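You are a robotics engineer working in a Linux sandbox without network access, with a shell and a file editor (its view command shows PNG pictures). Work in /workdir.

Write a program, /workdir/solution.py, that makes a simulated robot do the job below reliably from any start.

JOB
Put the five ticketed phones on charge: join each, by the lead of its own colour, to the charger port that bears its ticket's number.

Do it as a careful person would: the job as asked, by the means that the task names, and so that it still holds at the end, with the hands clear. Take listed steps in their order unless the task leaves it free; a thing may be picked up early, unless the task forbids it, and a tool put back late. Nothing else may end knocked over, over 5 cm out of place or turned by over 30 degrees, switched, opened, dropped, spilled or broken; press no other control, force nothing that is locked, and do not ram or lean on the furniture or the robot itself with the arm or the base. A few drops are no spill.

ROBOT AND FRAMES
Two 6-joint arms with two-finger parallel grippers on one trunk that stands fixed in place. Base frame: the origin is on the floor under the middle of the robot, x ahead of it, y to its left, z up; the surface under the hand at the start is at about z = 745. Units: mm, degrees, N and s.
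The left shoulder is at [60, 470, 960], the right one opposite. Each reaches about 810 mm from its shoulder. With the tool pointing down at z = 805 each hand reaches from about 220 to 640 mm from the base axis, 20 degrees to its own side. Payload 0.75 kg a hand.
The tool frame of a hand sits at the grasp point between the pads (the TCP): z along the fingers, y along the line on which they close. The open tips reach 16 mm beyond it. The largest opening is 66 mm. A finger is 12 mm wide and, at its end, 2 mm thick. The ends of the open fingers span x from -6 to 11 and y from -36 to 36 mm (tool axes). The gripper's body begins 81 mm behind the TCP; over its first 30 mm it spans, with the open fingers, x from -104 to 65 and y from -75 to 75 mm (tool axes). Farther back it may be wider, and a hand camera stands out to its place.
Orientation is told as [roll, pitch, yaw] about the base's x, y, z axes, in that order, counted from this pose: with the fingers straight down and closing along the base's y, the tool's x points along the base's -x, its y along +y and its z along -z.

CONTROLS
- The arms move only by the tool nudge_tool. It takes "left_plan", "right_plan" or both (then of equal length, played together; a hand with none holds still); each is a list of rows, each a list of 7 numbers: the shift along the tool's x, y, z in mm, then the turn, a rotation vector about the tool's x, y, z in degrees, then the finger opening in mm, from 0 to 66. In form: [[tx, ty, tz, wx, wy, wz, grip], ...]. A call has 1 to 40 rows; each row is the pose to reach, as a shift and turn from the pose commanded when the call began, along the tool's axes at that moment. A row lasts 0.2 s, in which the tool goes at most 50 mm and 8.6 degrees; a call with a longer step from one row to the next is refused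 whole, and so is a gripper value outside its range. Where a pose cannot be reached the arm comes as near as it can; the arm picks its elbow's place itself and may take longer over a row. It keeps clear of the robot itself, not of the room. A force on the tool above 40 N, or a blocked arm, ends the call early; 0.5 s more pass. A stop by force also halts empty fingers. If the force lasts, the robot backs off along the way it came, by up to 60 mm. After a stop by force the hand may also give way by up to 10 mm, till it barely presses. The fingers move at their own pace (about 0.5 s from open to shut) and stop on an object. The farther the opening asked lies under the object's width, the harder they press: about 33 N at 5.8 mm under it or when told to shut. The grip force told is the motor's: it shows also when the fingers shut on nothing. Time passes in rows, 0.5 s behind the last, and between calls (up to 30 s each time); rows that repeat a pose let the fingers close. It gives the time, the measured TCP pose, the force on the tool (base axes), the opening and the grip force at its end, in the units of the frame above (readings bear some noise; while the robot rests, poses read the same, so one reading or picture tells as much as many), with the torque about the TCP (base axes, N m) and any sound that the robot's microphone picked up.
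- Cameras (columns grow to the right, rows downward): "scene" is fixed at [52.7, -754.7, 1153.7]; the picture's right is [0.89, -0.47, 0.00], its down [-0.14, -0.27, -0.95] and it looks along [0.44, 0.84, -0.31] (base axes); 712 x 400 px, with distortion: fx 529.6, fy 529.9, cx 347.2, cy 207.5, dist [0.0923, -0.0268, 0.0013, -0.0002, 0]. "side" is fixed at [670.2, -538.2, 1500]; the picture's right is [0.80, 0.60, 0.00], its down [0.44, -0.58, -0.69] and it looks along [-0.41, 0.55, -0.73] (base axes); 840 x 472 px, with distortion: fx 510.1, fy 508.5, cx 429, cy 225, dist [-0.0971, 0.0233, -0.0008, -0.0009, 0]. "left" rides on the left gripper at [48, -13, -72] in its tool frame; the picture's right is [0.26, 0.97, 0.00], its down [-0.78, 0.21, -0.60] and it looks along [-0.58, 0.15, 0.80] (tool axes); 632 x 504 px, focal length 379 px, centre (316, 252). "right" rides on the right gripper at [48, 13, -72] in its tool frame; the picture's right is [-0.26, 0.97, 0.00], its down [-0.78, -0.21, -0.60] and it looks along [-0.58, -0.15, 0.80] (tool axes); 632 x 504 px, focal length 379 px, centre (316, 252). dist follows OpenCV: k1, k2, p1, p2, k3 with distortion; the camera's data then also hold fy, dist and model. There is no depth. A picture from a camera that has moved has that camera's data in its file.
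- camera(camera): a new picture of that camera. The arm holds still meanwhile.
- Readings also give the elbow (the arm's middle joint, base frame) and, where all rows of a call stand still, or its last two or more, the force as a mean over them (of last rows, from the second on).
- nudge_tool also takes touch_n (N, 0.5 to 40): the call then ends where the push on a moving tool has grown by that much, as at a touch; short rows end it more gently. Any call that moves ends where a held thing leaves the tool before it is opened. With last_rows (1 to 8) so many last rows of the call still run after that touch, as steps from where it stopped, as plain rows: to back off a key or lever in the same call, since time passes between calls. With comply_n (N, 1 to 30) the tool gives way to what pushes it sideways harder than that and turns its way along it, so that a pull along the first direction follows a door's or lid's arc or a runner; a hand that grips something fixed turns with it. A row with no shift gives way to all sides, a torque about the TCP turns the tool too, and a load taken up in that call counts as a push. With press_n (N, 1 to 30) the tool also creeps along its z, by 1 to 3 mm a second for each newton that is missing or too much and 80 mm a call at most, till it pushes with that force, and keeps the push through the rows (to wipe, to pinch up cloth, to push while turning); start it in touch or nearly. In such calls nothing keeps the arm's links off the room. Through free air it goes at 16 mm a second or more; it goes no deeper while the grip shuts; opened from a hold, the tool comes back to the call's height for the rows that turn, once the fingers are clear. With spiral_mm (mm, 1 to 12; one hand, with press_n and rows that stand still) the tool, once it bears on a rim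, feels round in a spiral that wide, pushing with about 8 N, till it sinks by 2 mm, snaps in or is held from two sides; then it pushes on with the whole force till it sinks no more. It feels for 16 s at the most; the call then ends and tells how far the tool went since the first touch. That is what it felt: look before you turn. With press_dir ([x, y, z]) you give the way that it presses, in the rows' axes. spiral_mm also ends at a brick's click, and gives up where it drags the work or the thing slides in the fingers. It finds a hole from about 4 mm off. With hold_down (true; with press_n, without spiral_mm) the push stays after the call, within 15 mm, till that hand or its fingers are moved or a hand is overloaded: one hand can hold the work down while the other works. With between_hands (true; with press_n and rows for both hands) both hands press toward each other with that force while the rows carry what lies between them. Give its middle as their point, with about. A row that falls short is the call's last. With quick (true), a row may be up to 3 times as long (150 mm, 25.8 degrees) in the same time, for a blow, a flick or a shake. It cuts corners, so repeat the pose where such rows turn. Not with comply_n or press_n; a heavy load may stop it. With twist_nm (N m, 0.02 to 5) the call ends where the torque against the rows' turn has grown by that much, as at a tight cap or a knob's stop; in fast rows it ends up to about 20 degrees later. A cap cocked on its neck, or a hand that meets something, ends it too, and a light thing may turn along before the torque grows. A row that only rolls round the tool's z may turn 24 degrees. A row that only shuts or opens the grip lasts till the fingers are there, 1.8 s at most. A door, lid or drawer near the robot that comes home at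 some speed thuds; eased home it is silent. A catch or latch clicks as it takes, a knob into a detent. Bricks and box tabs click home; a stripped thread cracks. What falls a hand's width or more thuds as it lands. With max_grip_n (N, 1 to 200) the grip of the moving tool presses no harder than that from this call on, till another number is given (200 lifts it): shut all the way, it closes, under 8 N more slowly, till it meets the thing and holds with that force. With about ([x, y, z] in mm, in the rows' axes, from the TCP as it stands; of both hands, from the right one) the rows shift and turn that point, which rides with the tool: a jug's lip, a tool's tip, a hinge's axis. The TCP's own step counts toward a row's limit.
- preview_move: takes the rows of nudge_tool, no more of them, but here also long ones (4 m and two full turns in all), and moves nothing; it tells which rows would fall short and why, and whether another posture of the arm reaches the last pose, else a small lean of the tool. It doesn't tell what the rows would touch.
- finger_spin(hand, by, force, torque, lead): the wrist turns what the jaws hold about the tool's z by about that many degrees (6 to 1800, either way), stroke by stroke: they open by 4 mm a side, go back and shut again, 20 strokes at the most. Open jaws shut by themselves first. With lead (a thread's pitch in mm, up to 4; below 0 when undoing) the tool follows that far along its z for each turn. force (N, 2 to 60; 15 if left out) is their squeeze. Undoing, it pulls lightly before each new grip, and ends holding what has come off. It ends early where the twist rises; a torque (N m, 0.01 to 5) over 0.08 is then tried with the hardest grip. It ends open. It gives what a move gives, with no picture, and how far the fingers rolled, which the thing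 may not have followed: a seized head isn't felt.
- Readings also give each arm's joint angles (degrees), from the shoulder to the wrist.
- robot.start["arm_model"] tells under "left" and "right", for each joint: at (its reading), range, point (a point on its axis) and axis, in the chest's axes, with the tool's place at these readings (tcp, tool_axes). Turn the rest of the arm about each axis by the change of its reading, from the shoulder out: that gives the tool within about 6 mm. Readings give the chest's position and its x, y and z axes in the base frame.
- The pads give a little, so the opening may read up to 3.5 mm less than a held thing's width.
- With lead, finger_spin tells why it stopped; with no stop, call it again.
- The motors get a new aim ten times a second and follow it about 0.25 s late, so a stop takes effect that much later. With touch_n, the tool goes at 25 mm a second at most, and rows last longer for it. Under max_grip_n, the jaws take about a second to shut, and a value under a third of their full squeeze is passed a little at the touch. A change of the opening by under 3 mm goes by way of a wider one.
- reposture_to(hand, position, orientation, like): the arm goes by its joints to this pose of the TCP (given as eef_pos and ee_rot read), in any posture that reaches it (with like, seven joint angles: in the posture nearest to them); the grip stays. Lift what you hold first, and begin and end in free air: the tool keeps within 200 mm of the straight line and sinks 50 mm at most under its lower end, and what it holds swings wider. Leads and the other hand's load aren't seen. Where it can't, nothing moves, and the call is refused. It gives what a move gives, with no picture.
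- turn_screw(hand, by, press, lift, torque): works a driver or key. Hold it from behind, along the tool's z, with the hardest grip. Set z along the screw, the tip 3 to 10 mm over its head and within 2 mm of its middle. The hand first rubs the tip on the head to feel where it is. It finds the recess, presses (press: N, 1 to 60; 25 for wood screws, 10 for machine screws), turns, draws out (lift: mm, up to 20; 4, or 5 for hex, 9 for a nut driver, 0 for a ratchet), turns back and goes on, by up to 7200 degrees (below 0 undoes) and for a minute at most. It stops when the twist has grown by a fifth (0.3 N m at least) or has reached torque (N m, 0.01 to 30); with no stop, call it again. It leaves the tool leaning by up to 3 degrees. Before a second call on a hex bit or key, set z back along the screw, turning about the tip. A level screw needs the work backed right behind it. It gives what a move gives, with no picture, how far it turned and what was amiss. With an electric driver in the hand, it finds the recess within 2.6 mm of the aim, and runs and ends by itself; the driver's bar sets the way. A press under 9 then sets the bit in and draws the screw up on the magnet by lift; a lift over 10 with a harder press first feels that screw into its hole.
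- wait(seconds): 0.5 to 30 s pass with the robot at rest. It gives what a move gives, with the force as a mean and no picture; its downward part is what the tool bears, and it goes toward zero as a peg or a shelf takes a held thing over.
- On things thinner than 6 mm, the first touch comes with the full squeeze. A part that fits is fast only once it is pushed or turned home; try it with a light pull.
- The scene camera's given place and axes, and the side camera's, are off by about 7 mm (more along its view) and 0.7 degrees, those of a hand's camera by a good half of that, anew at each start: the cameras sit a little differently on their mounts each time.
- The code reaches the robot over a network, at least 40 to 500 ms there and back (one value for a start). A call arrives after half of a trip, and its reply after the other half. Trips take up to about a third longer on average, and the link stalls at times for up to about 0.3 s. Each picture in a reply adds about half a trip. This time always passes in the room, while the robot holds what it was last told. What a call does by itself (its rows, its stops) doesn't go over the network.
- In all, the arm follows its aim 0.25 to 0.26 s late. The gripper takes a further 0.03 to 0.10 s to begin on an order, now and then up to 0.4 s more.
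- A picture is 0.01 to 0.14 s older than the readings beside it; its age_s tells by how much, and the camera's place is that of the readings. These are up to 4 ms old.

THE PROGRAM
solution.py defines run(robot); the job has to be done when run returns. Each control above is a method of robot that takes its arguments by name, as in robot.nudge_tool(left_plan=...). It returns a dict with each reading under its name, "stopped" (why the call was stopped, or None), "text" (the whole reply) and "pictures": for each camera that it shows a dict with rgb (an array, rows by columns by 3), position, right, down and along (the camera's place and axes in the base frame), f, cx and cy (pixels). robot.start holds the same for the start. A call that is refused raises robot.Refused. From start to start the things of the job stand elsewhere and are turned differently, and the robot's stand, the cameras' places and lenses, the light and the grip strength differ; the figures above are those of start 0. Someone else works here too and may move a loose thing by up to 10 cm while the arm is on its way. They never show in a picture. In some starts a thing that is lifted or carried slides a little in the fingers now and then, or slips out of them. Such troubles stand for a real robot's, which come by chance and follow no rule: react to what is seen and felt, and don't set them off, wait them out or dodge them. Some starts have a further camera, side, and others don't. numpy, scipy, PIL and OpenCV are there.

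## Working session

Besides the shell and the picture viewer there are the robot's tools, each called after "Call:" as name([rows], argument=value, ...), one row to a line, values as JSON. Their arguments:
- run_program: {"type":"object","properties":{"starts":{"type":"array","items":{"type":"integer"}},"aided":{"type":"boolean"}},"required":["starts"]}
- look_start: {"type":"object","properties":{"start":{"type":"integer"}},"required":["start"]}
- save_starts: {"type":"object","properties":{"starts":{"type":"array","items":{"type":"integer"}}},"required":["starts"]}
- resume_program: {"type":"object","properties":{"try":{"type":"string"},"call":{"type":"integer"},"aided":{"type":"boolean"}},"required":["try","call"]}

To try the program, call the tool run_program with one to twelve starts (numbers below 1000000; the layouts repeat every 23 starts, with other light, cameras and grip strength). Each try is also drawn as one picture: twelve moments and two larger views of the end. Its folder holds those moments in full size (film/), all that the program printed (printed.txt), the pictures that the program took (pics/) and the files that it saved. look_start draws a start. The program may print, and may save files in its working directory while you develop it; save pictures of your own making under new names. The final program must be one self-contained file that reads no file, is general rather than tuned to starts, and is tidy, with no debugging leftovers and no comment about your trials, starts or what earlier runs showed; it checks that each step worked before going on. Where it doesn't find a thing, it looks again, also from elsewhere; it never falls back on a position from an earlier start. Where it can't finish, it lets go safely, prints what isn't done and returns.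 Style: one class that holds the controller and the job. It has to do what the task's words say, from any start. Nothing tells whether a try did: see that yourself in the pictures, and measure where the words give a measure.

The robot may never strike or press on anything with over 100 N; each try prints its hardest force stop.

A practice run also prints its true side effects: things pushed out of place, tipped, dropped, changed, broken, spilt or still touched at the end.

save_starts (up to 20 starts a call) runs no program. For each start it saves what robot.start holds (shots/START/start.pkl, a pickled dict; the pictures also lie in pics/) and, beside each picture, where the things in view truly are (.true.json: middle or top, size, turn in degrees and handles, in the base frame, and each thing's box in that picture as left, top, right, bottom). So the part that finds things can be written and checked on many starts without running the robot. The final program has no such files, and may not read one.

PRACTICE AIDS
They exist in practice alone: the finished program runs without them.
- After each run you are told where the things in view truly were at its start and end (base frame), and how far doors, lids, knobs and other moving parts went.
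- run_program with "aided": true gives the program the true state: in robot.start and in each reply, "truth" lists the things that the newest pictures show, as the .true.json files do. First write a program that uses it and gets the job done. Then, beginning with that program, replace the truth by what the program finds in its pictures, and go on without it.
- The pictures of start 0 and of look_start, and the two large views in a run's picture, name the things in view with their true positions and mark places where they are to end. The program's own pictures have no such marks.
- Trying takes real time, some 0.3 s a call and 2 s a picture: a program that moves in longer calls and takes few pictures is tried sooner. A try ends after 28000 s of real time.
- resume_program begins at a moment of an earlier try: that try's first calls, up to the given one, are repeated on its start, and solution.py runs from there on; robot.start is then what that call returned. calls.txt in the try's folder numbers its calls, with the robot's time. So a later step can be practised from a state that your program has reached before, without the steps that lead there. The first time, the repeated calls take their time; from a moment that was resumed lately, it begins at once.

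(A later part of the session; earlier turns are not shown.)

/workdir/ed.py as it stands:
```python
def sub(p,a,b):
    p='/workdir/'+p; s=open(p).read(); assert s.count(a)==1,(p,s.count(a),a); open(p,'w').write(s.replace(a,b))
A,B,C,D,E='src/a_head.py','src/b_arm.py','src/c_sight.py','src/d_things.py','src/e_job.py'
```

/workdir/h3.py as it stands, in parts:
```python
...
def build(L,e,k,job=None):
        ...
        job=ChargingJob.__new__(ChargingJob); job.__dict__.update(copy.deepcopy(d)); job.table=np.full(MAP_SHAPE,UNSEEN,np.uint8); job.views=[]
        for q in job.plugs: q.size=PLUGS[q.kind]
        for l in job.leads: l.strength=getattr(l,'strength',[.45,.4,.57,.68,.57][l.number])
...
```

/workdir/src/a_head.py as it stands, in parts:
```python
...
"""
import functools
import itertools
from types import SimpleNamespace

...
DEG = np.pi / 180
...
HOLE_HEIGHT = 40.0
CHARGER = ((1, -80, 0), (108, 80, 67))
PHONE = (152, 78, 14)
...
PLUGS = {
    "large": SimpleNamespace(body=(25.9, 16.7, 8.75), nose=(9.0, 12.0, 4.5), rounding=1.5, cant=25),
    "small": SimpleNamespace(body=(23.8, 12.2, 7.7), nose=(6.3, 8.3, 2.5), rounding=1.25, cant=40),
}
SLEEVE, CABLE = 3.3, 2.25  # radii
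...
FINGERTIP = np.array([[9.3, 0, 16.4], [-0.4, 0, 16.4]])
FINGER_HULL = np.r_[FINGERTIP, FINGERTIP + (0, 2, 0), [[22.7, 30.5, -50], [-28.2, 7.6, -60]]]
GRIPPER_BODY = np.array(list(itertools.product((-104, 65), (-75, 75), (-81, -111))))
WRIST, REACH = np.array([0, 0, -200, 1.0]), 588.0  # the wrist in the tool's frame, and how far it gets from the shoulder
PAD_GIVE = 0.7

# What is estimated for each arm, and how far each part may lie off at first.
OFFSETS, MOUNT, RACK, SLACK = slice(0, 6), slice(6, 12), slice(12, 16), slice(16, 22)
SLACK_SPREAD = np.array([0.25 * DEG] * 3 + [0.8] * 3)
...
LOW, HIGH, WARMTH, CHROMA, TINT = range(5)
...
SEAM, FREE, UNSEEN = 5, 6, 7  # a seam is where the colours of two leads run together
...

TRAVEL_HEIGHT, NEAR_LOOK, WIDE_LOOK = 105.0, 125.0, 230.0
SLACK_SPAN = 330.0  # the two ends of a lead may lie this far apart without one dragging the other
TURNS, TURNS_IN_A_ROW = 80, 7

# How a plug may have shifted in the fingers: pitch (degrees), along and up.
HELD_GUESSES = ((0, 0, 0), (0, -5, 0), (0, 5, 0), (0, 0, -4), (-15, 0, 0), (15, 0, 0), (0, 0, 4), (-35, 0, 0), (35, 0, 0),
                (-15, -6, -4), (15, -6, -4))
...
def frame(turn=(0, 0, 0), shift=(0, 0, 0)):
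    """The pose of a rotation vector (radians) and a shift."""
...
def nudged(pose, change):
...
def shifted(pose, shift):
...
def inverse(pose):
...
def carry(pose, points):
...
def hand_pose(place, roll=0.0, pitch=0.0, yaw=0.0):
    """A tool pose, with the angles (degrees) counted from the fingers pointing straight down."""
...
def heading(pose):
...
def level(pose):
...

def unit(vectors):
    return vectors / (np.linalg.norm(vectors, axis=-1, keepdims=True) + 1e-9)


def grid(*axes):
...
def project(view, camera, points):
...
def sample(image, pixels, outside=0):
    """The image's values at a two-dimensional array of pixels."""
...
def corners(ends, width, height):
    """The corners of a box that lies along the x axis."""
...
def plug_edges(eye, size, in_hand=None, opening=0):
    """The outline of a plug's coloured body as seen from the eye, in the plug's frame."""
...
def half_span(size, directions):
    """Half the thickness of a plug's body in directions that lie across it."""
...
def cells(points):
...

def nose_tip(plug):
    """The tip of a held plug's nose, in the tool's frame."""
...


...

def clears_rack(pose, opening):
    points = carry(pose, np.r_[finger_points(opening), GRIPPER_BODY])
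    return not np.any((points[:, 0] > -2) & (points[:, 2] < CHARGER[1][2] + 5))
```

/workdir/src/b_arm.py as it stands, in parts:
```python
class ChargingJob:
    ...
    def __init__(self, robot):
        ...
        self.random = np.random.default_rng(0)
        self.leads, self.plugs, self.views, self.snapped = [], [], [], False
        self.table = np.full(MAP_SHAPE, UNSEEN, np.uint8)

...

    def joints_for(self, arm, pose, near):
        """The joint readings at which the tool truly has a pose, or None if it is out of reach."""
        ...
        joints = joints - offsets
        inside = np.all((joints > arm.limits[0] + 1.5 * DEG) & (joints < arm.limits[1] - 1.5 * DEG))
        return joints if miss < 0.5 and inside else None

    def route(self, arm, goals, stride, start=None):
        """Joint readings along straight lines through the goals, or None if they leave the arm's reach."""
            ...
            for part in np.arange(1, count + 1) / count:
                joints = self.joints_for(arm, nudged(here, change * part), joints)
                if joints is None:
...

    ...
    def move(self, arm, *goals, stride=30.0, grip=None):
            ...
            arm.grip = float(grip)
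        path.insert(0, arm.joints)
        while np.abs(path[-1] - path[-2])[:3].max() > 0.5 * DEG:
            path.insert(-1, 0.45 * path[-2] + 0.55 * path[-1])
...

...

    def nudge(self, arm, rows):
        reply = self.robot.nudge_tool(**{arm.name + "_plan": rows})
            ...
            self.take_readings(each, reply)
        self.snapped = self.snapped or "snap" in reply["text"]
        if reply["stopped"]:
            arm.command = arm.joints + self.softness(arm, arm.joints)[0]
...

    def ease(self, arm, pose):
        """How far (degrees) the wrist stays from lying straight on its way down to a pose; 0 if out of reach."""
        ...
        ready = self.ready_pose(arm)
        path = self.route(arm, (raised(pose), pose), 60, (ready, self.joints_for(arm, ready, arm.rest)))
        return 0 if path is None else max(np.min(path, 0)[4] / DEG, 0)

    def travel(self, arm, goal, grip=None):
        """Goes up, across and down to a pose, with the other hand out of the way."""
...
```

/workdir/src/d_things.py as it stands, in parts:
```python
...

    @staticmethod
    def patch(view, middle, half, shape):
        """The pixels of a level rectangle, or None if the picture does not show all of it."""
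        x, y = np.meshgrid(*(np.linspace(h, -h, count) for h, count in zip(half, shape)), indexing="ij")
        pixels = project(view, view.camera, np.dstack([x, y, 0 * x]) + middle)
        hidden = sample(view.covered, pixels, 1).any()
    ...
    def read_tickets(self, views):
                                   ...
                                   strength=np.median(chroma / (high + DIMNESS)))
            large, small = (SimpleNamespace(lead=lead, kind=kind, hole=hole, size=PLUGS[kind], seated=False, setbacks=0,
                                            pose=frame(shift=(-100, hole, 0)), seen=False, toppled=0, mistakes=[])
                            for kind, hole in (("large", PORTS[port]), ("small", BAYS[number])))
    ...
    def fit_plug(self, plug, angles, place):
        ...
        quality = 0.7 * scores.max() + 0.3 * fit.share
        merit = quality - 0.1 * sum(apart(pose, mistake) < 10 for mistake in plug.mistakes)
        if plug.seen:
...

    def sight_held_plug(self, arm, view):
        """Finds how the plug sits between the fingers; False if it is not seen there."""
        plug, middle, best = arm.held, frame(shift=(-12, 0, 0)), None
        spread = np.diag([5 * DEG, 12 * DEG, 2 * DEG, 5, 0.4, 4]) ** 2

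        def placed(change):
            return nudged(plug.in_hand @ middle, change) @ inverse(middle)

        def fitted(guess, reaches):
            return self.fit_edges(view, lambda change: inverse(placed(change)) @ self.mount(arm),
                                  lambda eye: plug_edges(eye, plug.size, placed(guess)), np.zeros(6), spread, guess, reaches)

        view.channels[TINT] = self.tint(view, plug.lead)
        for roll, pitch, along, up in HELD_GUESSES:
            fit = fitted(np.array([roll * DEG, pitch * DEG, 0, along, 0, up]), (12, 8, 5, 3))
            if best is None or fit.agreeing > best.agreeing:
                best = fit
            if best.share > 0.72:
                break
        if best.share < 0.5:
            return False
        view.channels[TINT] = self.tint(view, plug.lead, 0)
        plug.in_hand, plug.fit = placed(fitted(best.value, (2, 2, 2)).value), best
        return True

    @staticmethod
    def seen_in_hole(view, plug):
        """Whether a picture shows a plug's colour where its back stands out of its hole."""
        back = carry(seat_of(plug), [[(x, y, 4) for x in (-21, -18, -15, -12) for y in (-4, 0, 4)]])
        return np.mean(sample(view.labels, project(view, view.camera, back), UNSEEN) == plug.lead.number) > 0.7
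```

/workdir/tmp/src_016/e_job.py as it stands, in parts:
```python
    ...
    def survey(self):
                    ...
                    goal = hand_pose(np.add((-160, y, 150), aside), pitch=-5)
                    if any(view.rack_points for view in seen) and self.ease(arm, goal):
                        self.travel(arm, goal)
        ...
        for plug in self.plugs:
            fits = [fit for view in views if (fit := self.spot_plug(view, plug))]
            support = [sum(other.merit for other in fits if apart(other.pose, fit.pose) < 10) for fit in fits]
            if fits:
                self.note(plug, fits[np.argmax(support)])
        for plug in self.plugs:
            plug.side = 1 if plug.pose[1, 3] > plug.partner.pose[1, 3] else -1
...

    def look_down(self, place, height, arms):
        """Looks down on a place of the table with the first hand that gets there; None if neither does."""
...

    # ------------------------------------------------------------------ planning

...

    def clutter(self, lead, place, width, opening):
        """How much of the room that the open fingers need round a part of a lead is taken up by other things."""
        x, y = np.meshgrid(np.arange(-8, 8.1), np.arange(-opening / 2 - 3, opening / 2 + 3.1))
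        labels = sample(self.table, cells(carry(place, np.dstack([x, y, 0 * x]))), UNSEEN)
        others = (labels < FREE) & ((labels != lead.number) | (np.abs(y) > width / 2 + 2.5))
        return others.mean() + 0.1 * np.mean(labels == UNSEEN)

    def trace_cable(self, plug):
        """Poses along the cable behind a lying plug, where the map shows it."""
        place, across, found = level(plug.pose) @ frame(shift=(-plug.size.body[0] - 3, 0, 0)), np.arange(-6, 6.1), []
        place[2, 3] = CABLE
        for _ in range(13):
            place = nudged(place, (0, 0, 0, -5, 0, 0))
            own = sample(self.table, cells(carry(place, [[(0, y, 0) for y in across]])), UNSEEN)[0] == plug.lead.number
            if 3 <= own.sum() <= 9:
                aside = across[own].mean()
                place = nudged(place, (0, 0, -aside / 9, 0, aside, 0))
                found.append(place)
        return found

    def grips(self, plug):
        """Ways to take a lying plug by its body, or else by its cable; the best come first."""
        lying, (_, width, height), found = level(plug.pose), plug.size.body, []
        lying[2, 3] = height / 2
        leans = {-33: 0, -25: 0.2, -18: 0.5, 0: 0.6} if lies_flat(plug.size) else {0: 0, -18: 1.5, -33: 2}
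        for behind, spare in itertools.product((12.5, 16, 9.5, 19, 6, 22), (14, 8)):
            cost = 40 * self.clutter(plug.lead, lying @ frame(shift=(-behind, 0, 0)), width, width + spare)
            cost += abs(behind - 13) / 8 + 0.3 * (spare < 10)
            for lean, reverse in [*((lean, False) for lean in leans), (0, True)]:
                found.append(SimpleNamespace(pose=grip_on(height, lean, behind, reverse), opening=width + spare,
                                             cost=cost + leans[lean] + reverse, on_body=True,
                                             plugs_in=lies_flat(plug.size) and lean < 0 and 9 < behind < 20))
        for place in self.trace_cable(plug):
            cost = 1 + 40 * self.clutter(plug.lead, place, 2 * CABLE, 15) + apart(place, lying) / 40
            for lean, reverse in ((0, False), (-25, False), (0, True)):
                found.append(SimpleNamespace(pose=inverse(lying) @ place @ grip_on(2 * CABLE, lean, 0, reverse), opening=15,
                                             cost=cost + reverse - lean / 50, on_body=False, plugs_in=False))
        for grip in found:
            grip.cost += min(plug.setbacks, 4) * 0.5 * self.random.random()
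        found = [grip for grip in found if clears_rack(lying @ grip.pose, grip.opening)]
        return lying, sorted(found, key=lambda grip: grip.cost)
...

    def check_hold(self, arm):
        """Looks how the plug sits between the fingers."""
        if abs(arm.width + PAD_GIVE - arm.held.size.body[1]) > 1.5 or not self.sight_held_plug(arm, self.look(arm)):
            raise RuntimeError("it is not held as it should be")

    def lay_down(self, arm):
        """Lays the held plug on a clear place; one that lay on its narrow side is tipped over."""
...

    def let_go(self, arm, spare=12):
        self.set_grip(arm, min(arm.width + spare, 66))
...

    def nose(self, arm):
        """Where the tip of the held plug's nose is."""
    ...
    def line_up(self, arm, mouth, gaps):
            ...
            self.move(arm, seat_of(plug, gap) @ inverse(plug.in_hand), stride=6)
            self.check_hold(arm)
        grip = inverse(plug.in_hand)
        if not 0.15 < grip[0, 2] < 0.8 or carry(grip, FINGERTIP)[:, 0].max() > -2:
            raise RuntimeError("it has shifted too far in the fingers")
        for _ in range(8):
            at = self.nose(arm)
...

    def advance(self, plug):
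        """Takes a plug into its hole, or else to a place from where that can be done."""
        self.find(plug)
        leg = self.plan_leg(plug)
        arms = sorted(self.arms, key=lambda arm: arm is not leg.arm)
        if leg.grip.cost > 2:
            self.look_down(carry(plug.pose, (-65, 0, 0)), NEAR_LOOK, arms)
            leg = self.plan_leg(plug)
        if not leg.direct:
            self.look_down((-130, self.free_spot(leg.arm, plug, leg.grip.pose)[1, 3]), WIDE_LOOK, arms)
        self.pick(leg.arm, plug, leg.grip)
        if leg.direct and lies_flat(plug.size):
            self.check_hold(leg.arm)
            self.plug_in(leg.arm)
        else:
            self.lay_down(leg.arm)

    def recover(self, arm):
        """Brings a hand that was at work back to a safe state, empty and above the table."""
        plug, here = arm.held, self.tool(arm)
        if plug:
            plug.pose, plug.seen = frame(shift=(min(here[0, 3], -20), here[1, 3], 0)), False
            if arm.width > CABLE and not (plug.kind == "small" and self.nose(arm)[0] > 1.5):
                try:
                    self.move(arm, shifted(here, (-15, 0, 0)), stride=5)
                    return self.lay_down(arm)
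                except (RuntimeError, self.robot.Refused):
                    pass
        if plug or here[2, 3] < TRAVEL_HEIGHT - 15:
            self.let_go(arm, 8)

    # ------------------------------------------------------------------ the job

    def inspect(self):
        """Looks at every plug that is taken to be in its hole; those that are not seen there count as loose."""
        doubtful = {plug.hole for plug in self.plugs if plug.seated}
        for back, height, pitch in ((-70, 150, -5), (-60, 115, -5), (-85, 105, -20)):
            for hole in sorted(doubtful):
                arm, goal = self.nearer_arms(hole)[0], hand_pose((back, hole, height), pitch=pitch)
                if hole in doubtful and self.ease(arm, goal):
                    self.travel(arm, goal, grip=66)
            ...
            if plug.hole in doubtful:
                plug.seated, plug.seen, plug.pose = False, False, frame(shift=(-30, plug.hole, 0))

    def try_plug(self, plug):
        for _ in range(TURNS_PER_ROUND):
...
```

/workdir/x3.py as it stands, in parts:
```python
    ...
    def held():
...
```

```bash
cd /workdir && cat > p4.py <<'EOF'
from ed import *
# ---------------------------------------------------------------- head
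sub(A,'''import functools
import itertools
''','''import contextlib
import itertools
''')
sub(A,'''PAD_GIVE = 0.7
''','''PAD_GIVE = 0.7
# How far the joints keep from their limits: in a plan, in a plan to plug in, and on the way, where they are held back.
AMPLE, SCANT, STRAINED = 3 * DEG, 1.5 * DEG, -2.5 * DEG
''')
sub(A,'''FINGER_HULL =''','''TIPS = np.array([4, 0, 16])
FINGER_HULL =''')
sub(A,'''TRAVEL_HEIGHT, NEAR_LOOK, WIDE_LOOK = 105.0, 125.0, 230.0
''','''TRAVEL_HEIGHT, NEAR_LOOK, WIDE_LOOK = 105.0, 125.0, 230.0
OVER_CABLES = 57.0  # no cable hangs as high as this
ROOM = (-225, -35)  # the strip of the table, between the robot and the rack, in which the hands work freely
''')
sub(A,'''def nose_tip(plug):''','''def footing(plug):
    """A level frame in which to grip a loose plug, and the plug's width and height in it."""
    pose = frame((0, 0, heading(plug.pose)), middle_of(plug.pose)) @ frame(shift=(12, 0, 0))
    width, height = 2 * half_span(plug.size, pose[:3, 1:3].T @ plug.pose[:3, :3])
    pose[2, 3] = max(height / 2, pose[2, 3] - 2)
    return pose, width, height


def cant_of(grip):
    """How far (degrees) a tool pose, given in a plug's frame, is canted about the plug's axis."""
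    return (np.arctan2(grip[2, 1], grip[1, 1]) / DEG + 90) % 180 - 90


def fit_to_plug_in(plug):
    """Whether a held plug sits in the fingers so that the hand can take it into its hole."""
    grip = inverse(plug.in_hand)
    return 0.15 < grip[0, 2] < 0.8 and abs(cant_of(grip)) < plug.size.cant and carry(grip, FINGERTIP)[:, 0].max() < -2


def laying_pose(plug, opening):
    """The tool's pose in the frame of a spot on the table, on which it lays the held plug as flat as it can."""
    grip = inverse(plug.in_hand)
    cant = cant_of(grip)
    if abs(cant) > 75 and plug.turns % 2:
        cant -= 180 * np.sign(cant)
    grip = frame((-cant * DEG, 0, 0)) @ grip
    lean = np.arctan2(grip[0, 2], -grip[2, 2]) / DEG
    grip = frame((np.clip(cant, -40, 40) * DEG, 0, 0)) @ frame((0, (lean - np.clip(lean, -30, 40)) * DEG, 0)) @ grip
    body = carry(grip @ plug.in_hand, corners((-plug.size.body[0], 0), *plug.size.body[1:]))
    return shifted(grip, (0, 0, -min(body[:, 2].min() - 0.5, carry(grip, finger_points(opening))[:, 2].min() - 1.5)))


def nose_tip(plug):''')
s=open(A).read()
s=s[:s.index('\n\ndef clears_rack')]
open(A,'w').write(s)
# ---------------------------------------------------------------- arms
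sub(B,'''        self.leads, self.plugs, self.views, self.snapped = [], [], [], False
''','''        self.leads, self.plugs, self.views = [], [], []
        self.snapped = self.popped = False
        self.troubles = (RuntimeError, robot.Refused)
''')
sub(B,'''    def joints_for(self, arm, pose, near):''','''    def joints_for(self, arm, pose, near, margin):''')
sub(B,'''(joints > arm.limits[0] + 1.5 * DEG) & (joints < arm.limits[1] - 1.5 * DEG))''','''(joints > arm.limits[0] + margin) & (joints < arm.limits[1] - margin))''')
sub(B,'''    def route(self, arm, goals, stride, start=None):''','''    def route(self, arm, goals, stride, margin=STRAINED, start=None):''')
sub(B,'''nudged(here, change * part), joints)''','''nudged(here, change * part), joints, margin)''')
sub(B,'''        path.insert(0, arm.joints)
''','''        path = [arm.joints, *np.clip(path, arm.limits[0] + 0.3 * DEG, arm.limits[1] - 0.3 * DEG)]
''')
sub(B,'''        self.snapped = self.snapped or "snap" in reply["text"]
''','''        self.snapped |= "snap" in reply["text"]
        self.popped |= "pop" in reply["text"]
''')
sub(B,'''    def nudge(self, arm, rows):''','''    def settle(self, arm, goal, tolerance):
        """Trims the fingertips to their place in a pose, but never upward; gives how far they stay above it."""
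        place = carry(goal, TIPS)
        for count in range(4):
            miss = (carry(self.tool(arm), TIPS) - place) @ level(goal)[:3, :3]
            if count == 3 or np.all(np.r_[np.abs(miss[:2]), miss[2]] < tolerance) or (count and arm.force[2] > 6):
                return miss[2]
            self.trim(arm, TIPS, place + (0, 0, min(miss[2], 0)))

    def nudge(self, arm, rows):''')
sub(B,'''    def ease(self, arm, pose):''','''    def ease(self, arm, pose, margin=AMPLE):''')
sub(B,'''60, (ready, self.joints_for(arm, ready, arm.rest)))''','''60, margin, (ready, self.joints_for(arm, ready, arm.rest, 0)))''')
sub(B,'''    def travel(self, arm, goal, grip=None):''','''    def has_room(self, pose, opening):
        """Whether a hand at this pose stays clear of the rack and of the plugs in it."""
        x, y, z = carry(pose, np.r_[finger_points(opening), GRIPPER_BODY]).T
        hits = (x > -2) & (z < np.where(np.abs(y) < CHARGER[1][1] + 10, CHARGER[1][2], HOLE_HEIGHT + PHONE[2]) + 5)
        for plug in self.plugs:
            hits |= plug.seated & (x > -38) & (np.abs(y - plug.hole) < 14) & (z < HOLE_HEIGHT + 9)
        return not hits.any()

    def travel(self, arm, goal, grip=None):''')
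# ---------------------------------------------------------------- things
sub(D,'''seated=False, setbacks=0,
                                            pose=frame(shift=(-100, hole, 0)), seen=False, toppled=0, mistakes=[])''','''seated=False, seen=False,
                                            pose=frame(shift=(-100, hole, 0)), turns=0, setbacks=0, mistakes=[], spots=[])''')
sub(D,'''0.1 * sum(apart(pose, mistake) < 10 for mistake in plug.mistakes)''','''0.1 * sum(apart(pose, mistake) < 10 for mistake in plug.mistakes[-3:])''')
s=open(D).read()
i=s.index('    def sight_held_plug(self, arm, view):'); j=s.index('    @staticmethod\n    def seen_in_hole')
s=s[:i]+'''    def sight_held_plug(self, arm, view):
        """Finds how the plug sits between the fingers; False if it is not seen there."""
        plug, middle, opening = arm.held, frame(shift=(-12, 0, 0)), arm.width + PAD_GIVE
        last = cant_of(inverse(plug.in_hand))
        square = plug.in_hand @ middle @ frame((last * DEG, 0, 0))
        spread = np.diag([5 * DEG, 12 * DEG, 2 * DEG, 5, 0.4, 4]) ** 2

        def placed(change):
            return nudged(square, np.r_[0, change[1:]]) @ frame((-change[0], 0, 0)) @ inverse(middle)

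        def fitted(cant, guess, reaches):
            return self.fit_edges(view, lambda change: inverse(placed(change)) @ self.mount(arm),
                                  lambda eye: plug_edges(eye, plug.size, placed(guess), opening),
                                  np.r_[cant * DEG, np.zeros(5)], spread, guess, reaches)

        view.channels[TINT], fits = self.tint(view, plug.lead), []
        cants = [cant for cant in (last, *sorted(range(-75, 91, 15), key=abs))
                 if abs(np.abs([np.cos(cant * DEG), np.sin(cant * DEG)]) @ plug.size.body[1:] - opening) < 1.5]
        for cant, (pitch, along, up) in itertools.product(cants, HELD_GUESSES):
            fit = fitted(cant, np.array([cant * DEG, pitch * DEG, 0, along, 0, up]), (12, 8, 5, 3))
            fits.append((fit.share * fit.agreeing * (1 - abs(cant - last) / 400), cant, fit))
            if fit.share > (0.72 if abs(cant) < 8 else 0.85):
                break
        _, cant, best = max(fits, key=lambda entry: entry[0], default=(0, 0, None))
        if best is None or best.share < 0.5:
            return False
        view.channels[TINT] = self.tint(view, plug.lead, 0)
        plug.in_hand, plug.fit = placed(fitted(cant, best.value, (2, 2, 2)).value), best
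        return True

    def draped(self, arm, view):
        """Whether a picture shows another lead across the plug in the hand."""
        body = carry(arm.held.in_hand, grid(range(-20, 0, 2), range(-4, 5, 2), (0, 3)))
        labels = sample(view.labels, project(view, self.mount(arm), body[None]), UNSEEN)
        return np.mean((labels < SEAM) & (labels != arm.held.lead.number)) > 0.06

'''+s[j:]
open(D,'w').write(s)
# ---------------------------------------------------------------- job
sub(E,'''            fits = [fit for view in views if (fit := self.spot_plug(view, plug))]
            support = [sum(other.merit for other in fits if apart(other.pose, fit.pose) < 10) for fit in fits]
            if fits:
                self.note(plug, fits[np.argmax(support)])
''','''            fit = self.spot_plug(plug)
            if fit and fit.merit > 0.55:
                plug.pose, plug.seen = fit.pose, True
''')
sub(E,'''    @staticmethod
    def note(plug, fit):
        plug.pose, plug.size, plug.seen = fit.pose, fit.size, True

''','')
s=open(E).read()
i=s.index('    def look_down(self'); j=s.index('    # ------------------------------------------------------------------ planning')
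s=s[:i]+'''    def look_down(self, place, height, arms, offset=(0, 0)):
        """Looks down on a place of the table with the first hand that gets there."""
        for aside, arm in itertools.product((0, 45, 90), arms):
            x, y = min(place[0] + 24 - height / 3, -55) + offset[0], place[1] + (aside + offset[1]) * arm.side
            goal = hand_pose((x, y, height))
            if self.ease(arm, goal, SCANT) > 10:
                self.travel(arm, goal, grip=66)
                return self.chart(self.look(arm))

    def find(self, plug):
        """Finds a plug from close above, from two sides if in doubt; looks all over the table if need be."""
        self.views, last = [], middle_of(plug.pose)[:2]
        others = grid((-80, -240), np.arange(-440, 441, 160) + self.random.uniform(-40, 40))
        others = sorted(others, key=lambda place: np.hypot(*(place - last)))
        if plug.partner.seated:
            others = [place for place in others if abs(place[1] - plug.partner.hole) < 450]
        for place, height in [(last, NEAR_LOOK), (last, WIDE_LOOK), *((place, WIDE_LOOK) for place in others)]:
            offset = (0, 0)
            for _ in range(4):
                between = abs(place[1] + self.arms[0].state[RACK][1]) < 70
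                self.look_down(place, height, self.nearer_arms(plug.hole if between else place[1]), offset)
                fit = self.spot_plug(plug)
                if not fit or fit.merit < 0.5:
                    break
                plain = fit.quality > 0.82 and middle_of(fit.pose)[2] < 6 and not plug.setbacks
                if fit.close_looks + plain >= 2 and fit.merit > 0.68:
                    plug.pose, plug.seen = fit.pose, True
                    return
                if fit.close_looks == 3:
                    break
                place, height, offset = middle_of(fit.pose), NEAR_LOOK, ((0, 0), (-45, 35), (10, -35))[fit.close_looks]
        if not fit or fit.merit < 0.45 or not fit.close_looks:
            raise RuntimeError("it was not found")
        plug.pose, plug.seen = fit.pose, True

'''+s[j:]
i=s.index('    def clutter(self'); j=s.index('    def let_go(self')
s=s[:i]+'''    def clutter(self, lead, place, width, opening):
        """How much of the room that the open fingers need round a part of a lead is taken up by other things.

        A cable that hangs above the table counts for less; it is known by a second picture that sees past it.
        """
        x, y = np.meshgrid(np.arange(-8, 8.1), np.arange(-opening / 2 - 3, opening / 2 + 3.1))
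        pixels = cells(carry(place, np.dstack([x, y, 0 * x])))
        labels = sample(self.table, pixels, UNSEEN)
        others = (labels < FREE) & ((labels != lead.number) | (np.abs(y) > width / 2 + 2.5))
        seen = np.array([sample(view.table, pixels, UNSEEN) for view in self.witnesses(place[:3, 3])] + [labels])
        hanging = np.any((seen == FREE) | ((seen == lead.number) & (np.abs(y) < width / 2)), 0)
        return np.mean(others * (1 - 0.7 * hanging)) + 0.1 * np.mean(labels == UNSEEN)

    def trace_cable(self, plug):
        """Poses along the cable behind a lying plug, where the map shows it."""
        place, across, found = level(plug.pose) @ frame(shift=(-plug.size.body[0] - 3, 0, 0)), np.arange(-6, 6.1), []
        place[2, 3] = CABLE
        for _ in range(22):
            place = nudged(place, (0, 0, 0, -5, 0, 0))
            own = sample(self.table, cells(carry(place, [[(0, y, 0) for y in across]])), UNSEEN)[0] == plug.lead.number
            if 3 <= own.sum() <= 9:
                aside = across[own].mean()
                place = nudged(place, (0, 0, -aside / 9, 0, aside, 0))
                found.append(place)
        return found

    def grips(self, plug):
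        """Ways to take a loose plug by its body, or else by its cable; the best come first."""
        (lying, width, height), found = footing(plug), []
        squarely = width > height and abs(plug.pose[2, 0]) < 0.3
        for behind, spare in itertools.product((12.5, 16, 9.5, 19, 6, 22), (14, 8)):
            clutter = self.clutter(plug.lead, lying @ frame(shift=(-behind, 0, 0)), width, width + spare)
            for lean, reverse, cost in ((-33, False, 0), (-25, False, 0.2), (-18, False, 0.5), (0, False, 0.6), (0, True, 1.6)):
                found.append(SimpleNamespace(
                    pose=grip_on(height, lean, behind, reverse), opening=width + spare, on_body=True,
                    parting=height - 2 + (1.5 if clutter > 0.01 else 5), plugs_in=squarely and lean < 0 and 9 < behind < 20,
                    cost=cost + 40 * clutter + abs(behind - 13) / 8 + 0.3 * (spare < 10)))
        for place in self.trace_cable(plug) if lying[2, 3] < 12 else ():
            cost = max(9 - 2.5 * plug.setbacks, 1) + 40 * self.clutter(plug.lead, place, 2 * CABLE, 15) + apart(place, lying) / 40
            for lean, reverse in ((0, False), (-25, False), (0, True)):
                found.append(SimpleNamespace(pose=inverse(lying) @ place @ grip_on(2 * CABLE, lean, 0, reverse), opening=15,
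                                             on_body=False, parting=6, plugs_in=False, cost=cost + reverse - lean / 50))
        for grip in found:
            grip.cost += min(plug.setbacks, 5) * 0.7 * self.random.random()
            grip.cost += max(0, ROOM[0] - 20 - (lying @ grip.pose)[0, 3]) / 15 * (1 + plug.setbacks)
        found = [grip for grip in found if self.has_room(lying @ grip.pose, grip.opening)]
        return lying, sorted(found, key=lambda grip: grip.cost)

    def ease_at_hole(self, arm, plug, held_at):
        """With how much ease a hand that holds a plug so gets it home."""
        return self.ease(arm, seat_of(plug, -plug.size.nose[0] - 3) @ held_at, SCANT)

    def plan_leg(self, plug):
        """The hand and the grip with which to take a plug, and whether they can plug it in as well."""
        (lying, grips), best = self.grips(plug), None
        for grip in grips:
            for rank, arm in enumerate(self.nearer_arms(plug.hole)):
                direct = grip.plugs_in and self.spare_reach(arm, seat_of(plug) @ grip.pose) > 3 + 6 * rank * (1 + plug.setbacks)
                detour = 3 + rank * (1.5 + 2 * len(plug.spots))
                if best and grip.cost + (0 if direct else detour) >= best.cost:
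                    continue
                taking = self.ease(arm, lying @ grip.pose)
                if taking > 8:
                    plugging = direct and self.ease_at_hole(arm, plug, grip.pose)
                    cost = grip.cost + max(0, 20 - taking) / 15
                    cost += max(0, 20 - plugging) / 8 + 0.2 * rank if plugging > 8 else detour
                    if best is None or cost < best.cost:
                        best = SimpleNamespace(arm=arm, grip=grip, direct=plugging > 8, cost=cost)
        if best is None:
            raise RuntimeError("no hand reaches it")
        return best

    def clearances(self, plug, spots):
        """How far a plug would lie from the other leads at each of some spots."""
        clear = np.uint8((self.table == FREE) | (self.table == plug.lead.number))
        for other in self.plugs:
            if other is not plug:
                pose, tail = seat_of(other) if other.seated else other.pose, 90 if other is plug.partner else 45
                cv2.line(clear, *np.int32(cells(carry(pose, [(5, 0, 0), (-tail, 0, 0)]))), 0, 34 if other.seated else 16)
        outline = np.array([(along, side, 0, 1) for along, width in ((-36, 0), (-24, 6), (-12, 8), (0, 8), (6, 0))
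                            for side in (-width, width)])
        return sample(cv2.distanceTransform(clear, cv2.DIST_L2, 3), cells((spots @ outline.T).transpose(0, 2, 1))).min(1)

    def free_spot(self, arm, plug, held_at, near=None):
        """A clear place where this hand can lay a plug down, if can be within reach of the hand that plugs it in.

        The stiff lead swings a plug round when it is let go, the farther the more it was carried sideways.
        """
        x, y, turn = grid(range(*ROOM, 10), range(-400, 401, 10), (0, -15, 15)).T
        now = heading(plug.pose) / DEG
        swung = np.clip(now + (y - plug.pose[1, 3]) / 3.5, min(now, -60), max(now, 60))
        spots = level_poses(x, y, np.clip(swung, -60, 60) + turn)
        taker = self.nearer_arms(plug.hole)[0]
        spare = np.min([[self.spare_reach(taker, level_poses(x, y, swung + doubt) @ grip_on(8, lean, 12.5))
                         for lean in (-33, -18, 0)] for doubt in (-15, 15)], 0)
        costs = np.maximum(25 - spare.max(0), 0) / 2 + np.clip((20 - spare[:2].max(0)) / 5, 0, 6)
        if near is not None:
            costs = np.minimum(costs, 10) + np.maximum(np.abs(np.hypot(x - near[0], y - near[1]) - 45) - 15, 0) / 3
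        anchor = (seat_of(plug.partner) if plug.partner.seated else plug.partner.pose)[:2, 3]
        costs += np.abs(turn) / 8 + np.abs(y - plug.pose[1, 3]) / 60 + np.abs(x + 110) / 60
        costs += np.clip((45 - plug.side * (y - anchor[1])) / 3, 0, 15) - np.minimum(self.clearances(plug, spots), 20)
        costs += np.maximum(np.hypot(x - anchor[0], y - anchor[1]) - SLACK_SPAN, 0) / (2 if plug.partner.seated else 20)
        costs += sum(8 * np.exp(-np.hypot(x - spot[0], y - spot[1]) / 40) for spot in plug.spots)
        for index in np.argsort(costs + 1000 * (self.spare_reach(arm, spots @ held_at) < 5))[:400]:
            if self.has_room(spots[index] @ held_at, 30) and self.ease(arm, spots[index] @ held_at) > 10:
                return spots[index]
        raise RuntimeError("there is no room to lay it down")

    # ------------------------------------------------------------------ handling a plug

    def approach(self, arm, plug, grip):
        """Brings the open fingers above a loose plug and looks whether it is still there; gives the pose to grip at."""
        goal = footing(plug)[0] @ grip.pose
        rise = max(OVER_CABLES - carry(goal, TIPS)[2], 30)
        self.travel(arm, goal @ frame(shift=(0, 0, rise / goal[2, 2])), grip=grip.opening + 14)
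        view = self.look(arm)
        self.chart(view)
        fit = self.refit(plug)
        spine = project(view, view.camera, carry(plug.pose, grid(range(-21, 0, 2), (0,), (0,)))[None])
        if fit and fit.quality > 0.65 and same_place(fit.pose, plug.pose):
            plug.pose = fit.pose if grip.on_body else plug.pose
        elif np.mean(sample(view.loose, spine, UNSEEN) == FREE) > 0.35:
            raise RuntimeError("it no longer lies where it lay")
        return footing(plug)[0] @ grip.pose

    def pick(self, arm, plug, grip):
        """Takes a loose plug, draws it back from under whatever lies across it, and lifts it.

        The fingers go down shut and open only just above it, so that no other cable comes between them.
        """
        goal = self.approach(arm, plug, grip)
        self.set_grip(arm, 1)
        self.move(arm, shifted(goal, (0, 0, grip.parting + 1)), stride=8)
        self.settle(arm, shifted(goal, (0, 0, grip.parting)), (2, 1.2, 2.5))
        self.set_grip(arm, grip.opening)
        if self.settle(arm, goal, (2.5, 2, 1)) > 3.5:
            raise RuntimeError("the fingers came down on something")
        self.set_grip(arm, 0)
        self.judge_width(arm, plug, grip)
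        arm.held, plug.in_hand, here = plug, inverse(goal) @ plug.pose, self.tool(arm)
        back = unit(here[:3, 0] * (1, 1, 0)) * np.sign(-grip.pose[0, 0]) * (25 if grip.on_body else min(15 - grip.pose[0, 3], 70))
        if not self.has_room(shifted(here, 1.3 * back), arm.width) or here[0, 3] + back[0] < ROOM[0] - 40:
            back *= 0
        self.move(arm, shifted(here, back * 0.25 + (0, 0, 5)), shifted(here, back * 0.9 + (0, 0, 14)),
                  shifted(here, back + (0, 0, 45)), stride=10)

    @staticmethod
    def judge_width(arm, plug, grip):
        """Checks by the opening of the shut fingers that they hold what they should."""
        width, (_, *section) = arm.width + PAD_GIVE, plug.size.body
        if grip.on_body and not plug.partner.seated and abs(width - plug.partner.size.body[1]) < 0.7:
            plug.pose, plug.partner.pose = plug.partner.pose, plug.pose
            raise RuntimeError("the fingers closed on the other end of its lead")
        least, most = (section[1] - 1.3, np.hypot(*section) + 0.8) if grip.on_body else (1.5, 2.3 * SLEEVE)
        if width < least:
            plug.mistakes.append(plug.pose)
        if not least < width < most:
            raise RuntimeError("the fingers did not close on it alone")

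    def lay_down(self, arm, nearby):
        """Lays the held plug on a clear place: nearby, or else within reach of the hand that plugs it in."""
        plug = arm.held
        held_at = laying_pose(plug, arm.width + 12)
        spot = self.free_spot(arm, plug, held_at, (self.tool(arm) @ plug.in_hand)[:2, 3] if nearby else None)
        self.travel(arm, shifted(spot @ held_at, (0, 0, 14)))
        self.move(arm, spot @ held_at, stride=4)
        plug.pose, plug.seen, plug.mistakes = spot, False, []
        plug.spots.append(spot[:2, 3])
        self.let_go(arm)

'''+s[j:]
s=s.replace('''            self.check_hold(arm)
        grip = inverse(plug.in_hand)
        if not 0.15 < grip[0, 2] < 0.8 or carry(grip, FINGERTIP)[:, 0].max() > -2:
            raise RuntimeError("it has shifted too far in the fingers")
''','''            self.check_hold(arm)
''')
s=s.replace('''    def nose(self, arm):''','''    def check_hold(self, arm):
        """Looks how the plug sits between the fingers."""
        if not self.sight_held_plug(arm, self.look(arm)) or not fit_to_plug_in(arm.held):
            raise RuntimeError("it is not held as it should be")

    def nose(self, arm):''')
i=s.index('    def advance(self'); j=s.index('    # ------------------------------------------------------------------ the job')
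s=s[:i]+'''    def advance(self, plug):
        """Takes a plug into its hole, or else to a place from where that can be done."""
        self.find(plug)
        leg = self.plan_leg(plug)
        arms = sorted(self.arms, key=lambda arm: arm is not leg.arm)
        if leg.grip.cost > 2:
            self.look_down(carry(plug.pose, (-65, 0, 0)), NEAR_LOOK, arms)
            leg = self.plan_leg(plug)
        arm, grip = leg.arm, leg.grip
        if grip.on_body and not leg.direct:
            self.look_down((-150, self.free_spot(arm, plug, shifted(grip.pose, (0, 0, 4)))[1, 3]), WIDE_LOOK, arms)
        self.pick(arm, plug, grip)
        if not grip.on_body:
            return self.lay_down(arm, nearby=True)
        view = self.look(arm)
        seen = self.sight_held_plug(arm, view)
        self.chart(view)
        if self.draped(arm, view) or not (seen or abs(arm.width + PAD_GIVE - plug.size.body[1]) < 1):
            raise RuntimeError("something else came up with it")
        if seen and fit_to_plug_in(plug) and self.ease_at_hole(arm, plug, inverse(plug.in_hand)) > (3 if leg.direct else 15):
            self.plug_in(arm)
        else:
            self.lay_down(arm, nearby=leg.direct)

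    def recover(self, arm):
        """Brings a hand that was at work back to a safe state, empty and above the table."""
        plug, here = arm.held, self.tool(arm)
        if plug:
            plug.pose, plug.seen = frame((0, 0, heading(here @ plug.in_hand)), (min(here[0, 3], -20), here[1, 3], 0)), False
            with contextlib.suppress(*self.troubles):
                if not (plug.kind == "small" and self.nose(arm)[0] > 1.5):
                    self.move(arm, shifted(here, (-15 * (here[0, 3] > -60), 0, 1)), stride=5)
                    if arm.width > 0.8:
                        return self.lay_down(arm, nearby=True)
        if plug or here[2, 3] < TRAVEL_HEIGHT - 15:
            with contextlib.suppress(*self.troubles):
                self.let_go(arm, 8)

'''+s[j:]
i=s.index('    def try_plug(self')
s=s[:i]+'''    def take_turn(self, plug):
        """Gets a plug one step on, and looks over the others when all seem to be in or one was heard to come out."""
        plug.turns += 1
        try:
            self.advance(plug)
        except self.troubles as trouble:
            print(f"Setback with the {plug.kind} plug for bay {plug.lead.number + 1}: {trouble}")
            plug.setbacks += 1
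            for arm in self.arms:
                self.recover(arm)
        for _ in range(3):
            if self.popped or all(each.seated for each in self.plugs):
                with contextlib.suppress(*self.troubles):
                    return self.inspect()

    def work(self):
        try:
            self.survey()
            order = self.working_order()
            for _ in range(TURNS):
                loose = [plug for plug in order if not plug.seated]
                if loose:
                    self.take_turn(min(loose, key=lambda plug: plug.turns // TURNS_IN_A_ROW))
        except self.troubles as trouble:
            print("Given up:", trouble)
        for arm in self.arms:
            with contextlib.suppress(*self.troubles):
                self.park(arm)
        for plug in self.plugs:
            if not plug.seated:
                print(f"Not done: the {plug.kind} plug for bay {plug.lead.number + 1} is not plugged in.")
'''
s=s.replace('''        doubtful = {plug.hole for plug in self.plugs if plug.seated}
''','''        doubtful, self.views = {plug.hole for plug in self.plugs if plug.seated}, []
''')
s=s.replace('''                plug.seated, plug.seen, plug.pose = False, False, frame(shift=(-30, plug.hole, 0))
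''','''                plug.seated, plug.seen, plug.pose = False, False, frame(shift=(-50, plug.hole, 0))
        self.popped = False
''')
s=s.replace('''if hole in doubtful and self.ease(arm, goal):''','''if hole in doubtful and self.ease(arm, goal, SCANT):''').replace('''for view in seen) and self.ease(arm, goal):''','''for view in seen) and self.ease(arm, goal, SCANT):''')
open(E,'w').write(s)
sub(A,'''def unit(vectors):''','''def level_poses(x, y, yaw):
    """Poses on the table, from arrays of their places and headings (degrees)."""
    poses = np.tile(np.eye(4), (len(x), 1, 1))
    poses[:, :3, :3], poses[:, :2, 3] = Rotation.from_euler("z", yaw[:, None], degrees=True).as_matrix(), np.c_[x, y]
    return poses


def unit(vectors):''')
sub('h3.py',"for q in job.plugs: q.size=PLUGS[q.kind]","for q in job.plugs: q.size=PLUGS[q.kind]; q.mistakes=[]; q.turns=0; q.spots=[]")
EOF
python p4.py && tail -c 300 src/a_head.py && python -c "import off" && python -m pyflakes --version 2>&1 | head -1
```

```text
 * (1.5 - pad[2]) / pose[2, 2]
    return pose


def finger_points(opening):
    """Points along the edges of both fingers, in the tool's frame."""
    edges = np.linspace(FINGER_HULL[:4], FINGER_HULL[[4, 5, 4, 5]], 8).reshape(-1, 3) + (0, opening / 2, 0)
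    return np.r_[edges, edges * (1, -1, 1)]
python3.13: No module named pyflakes
```

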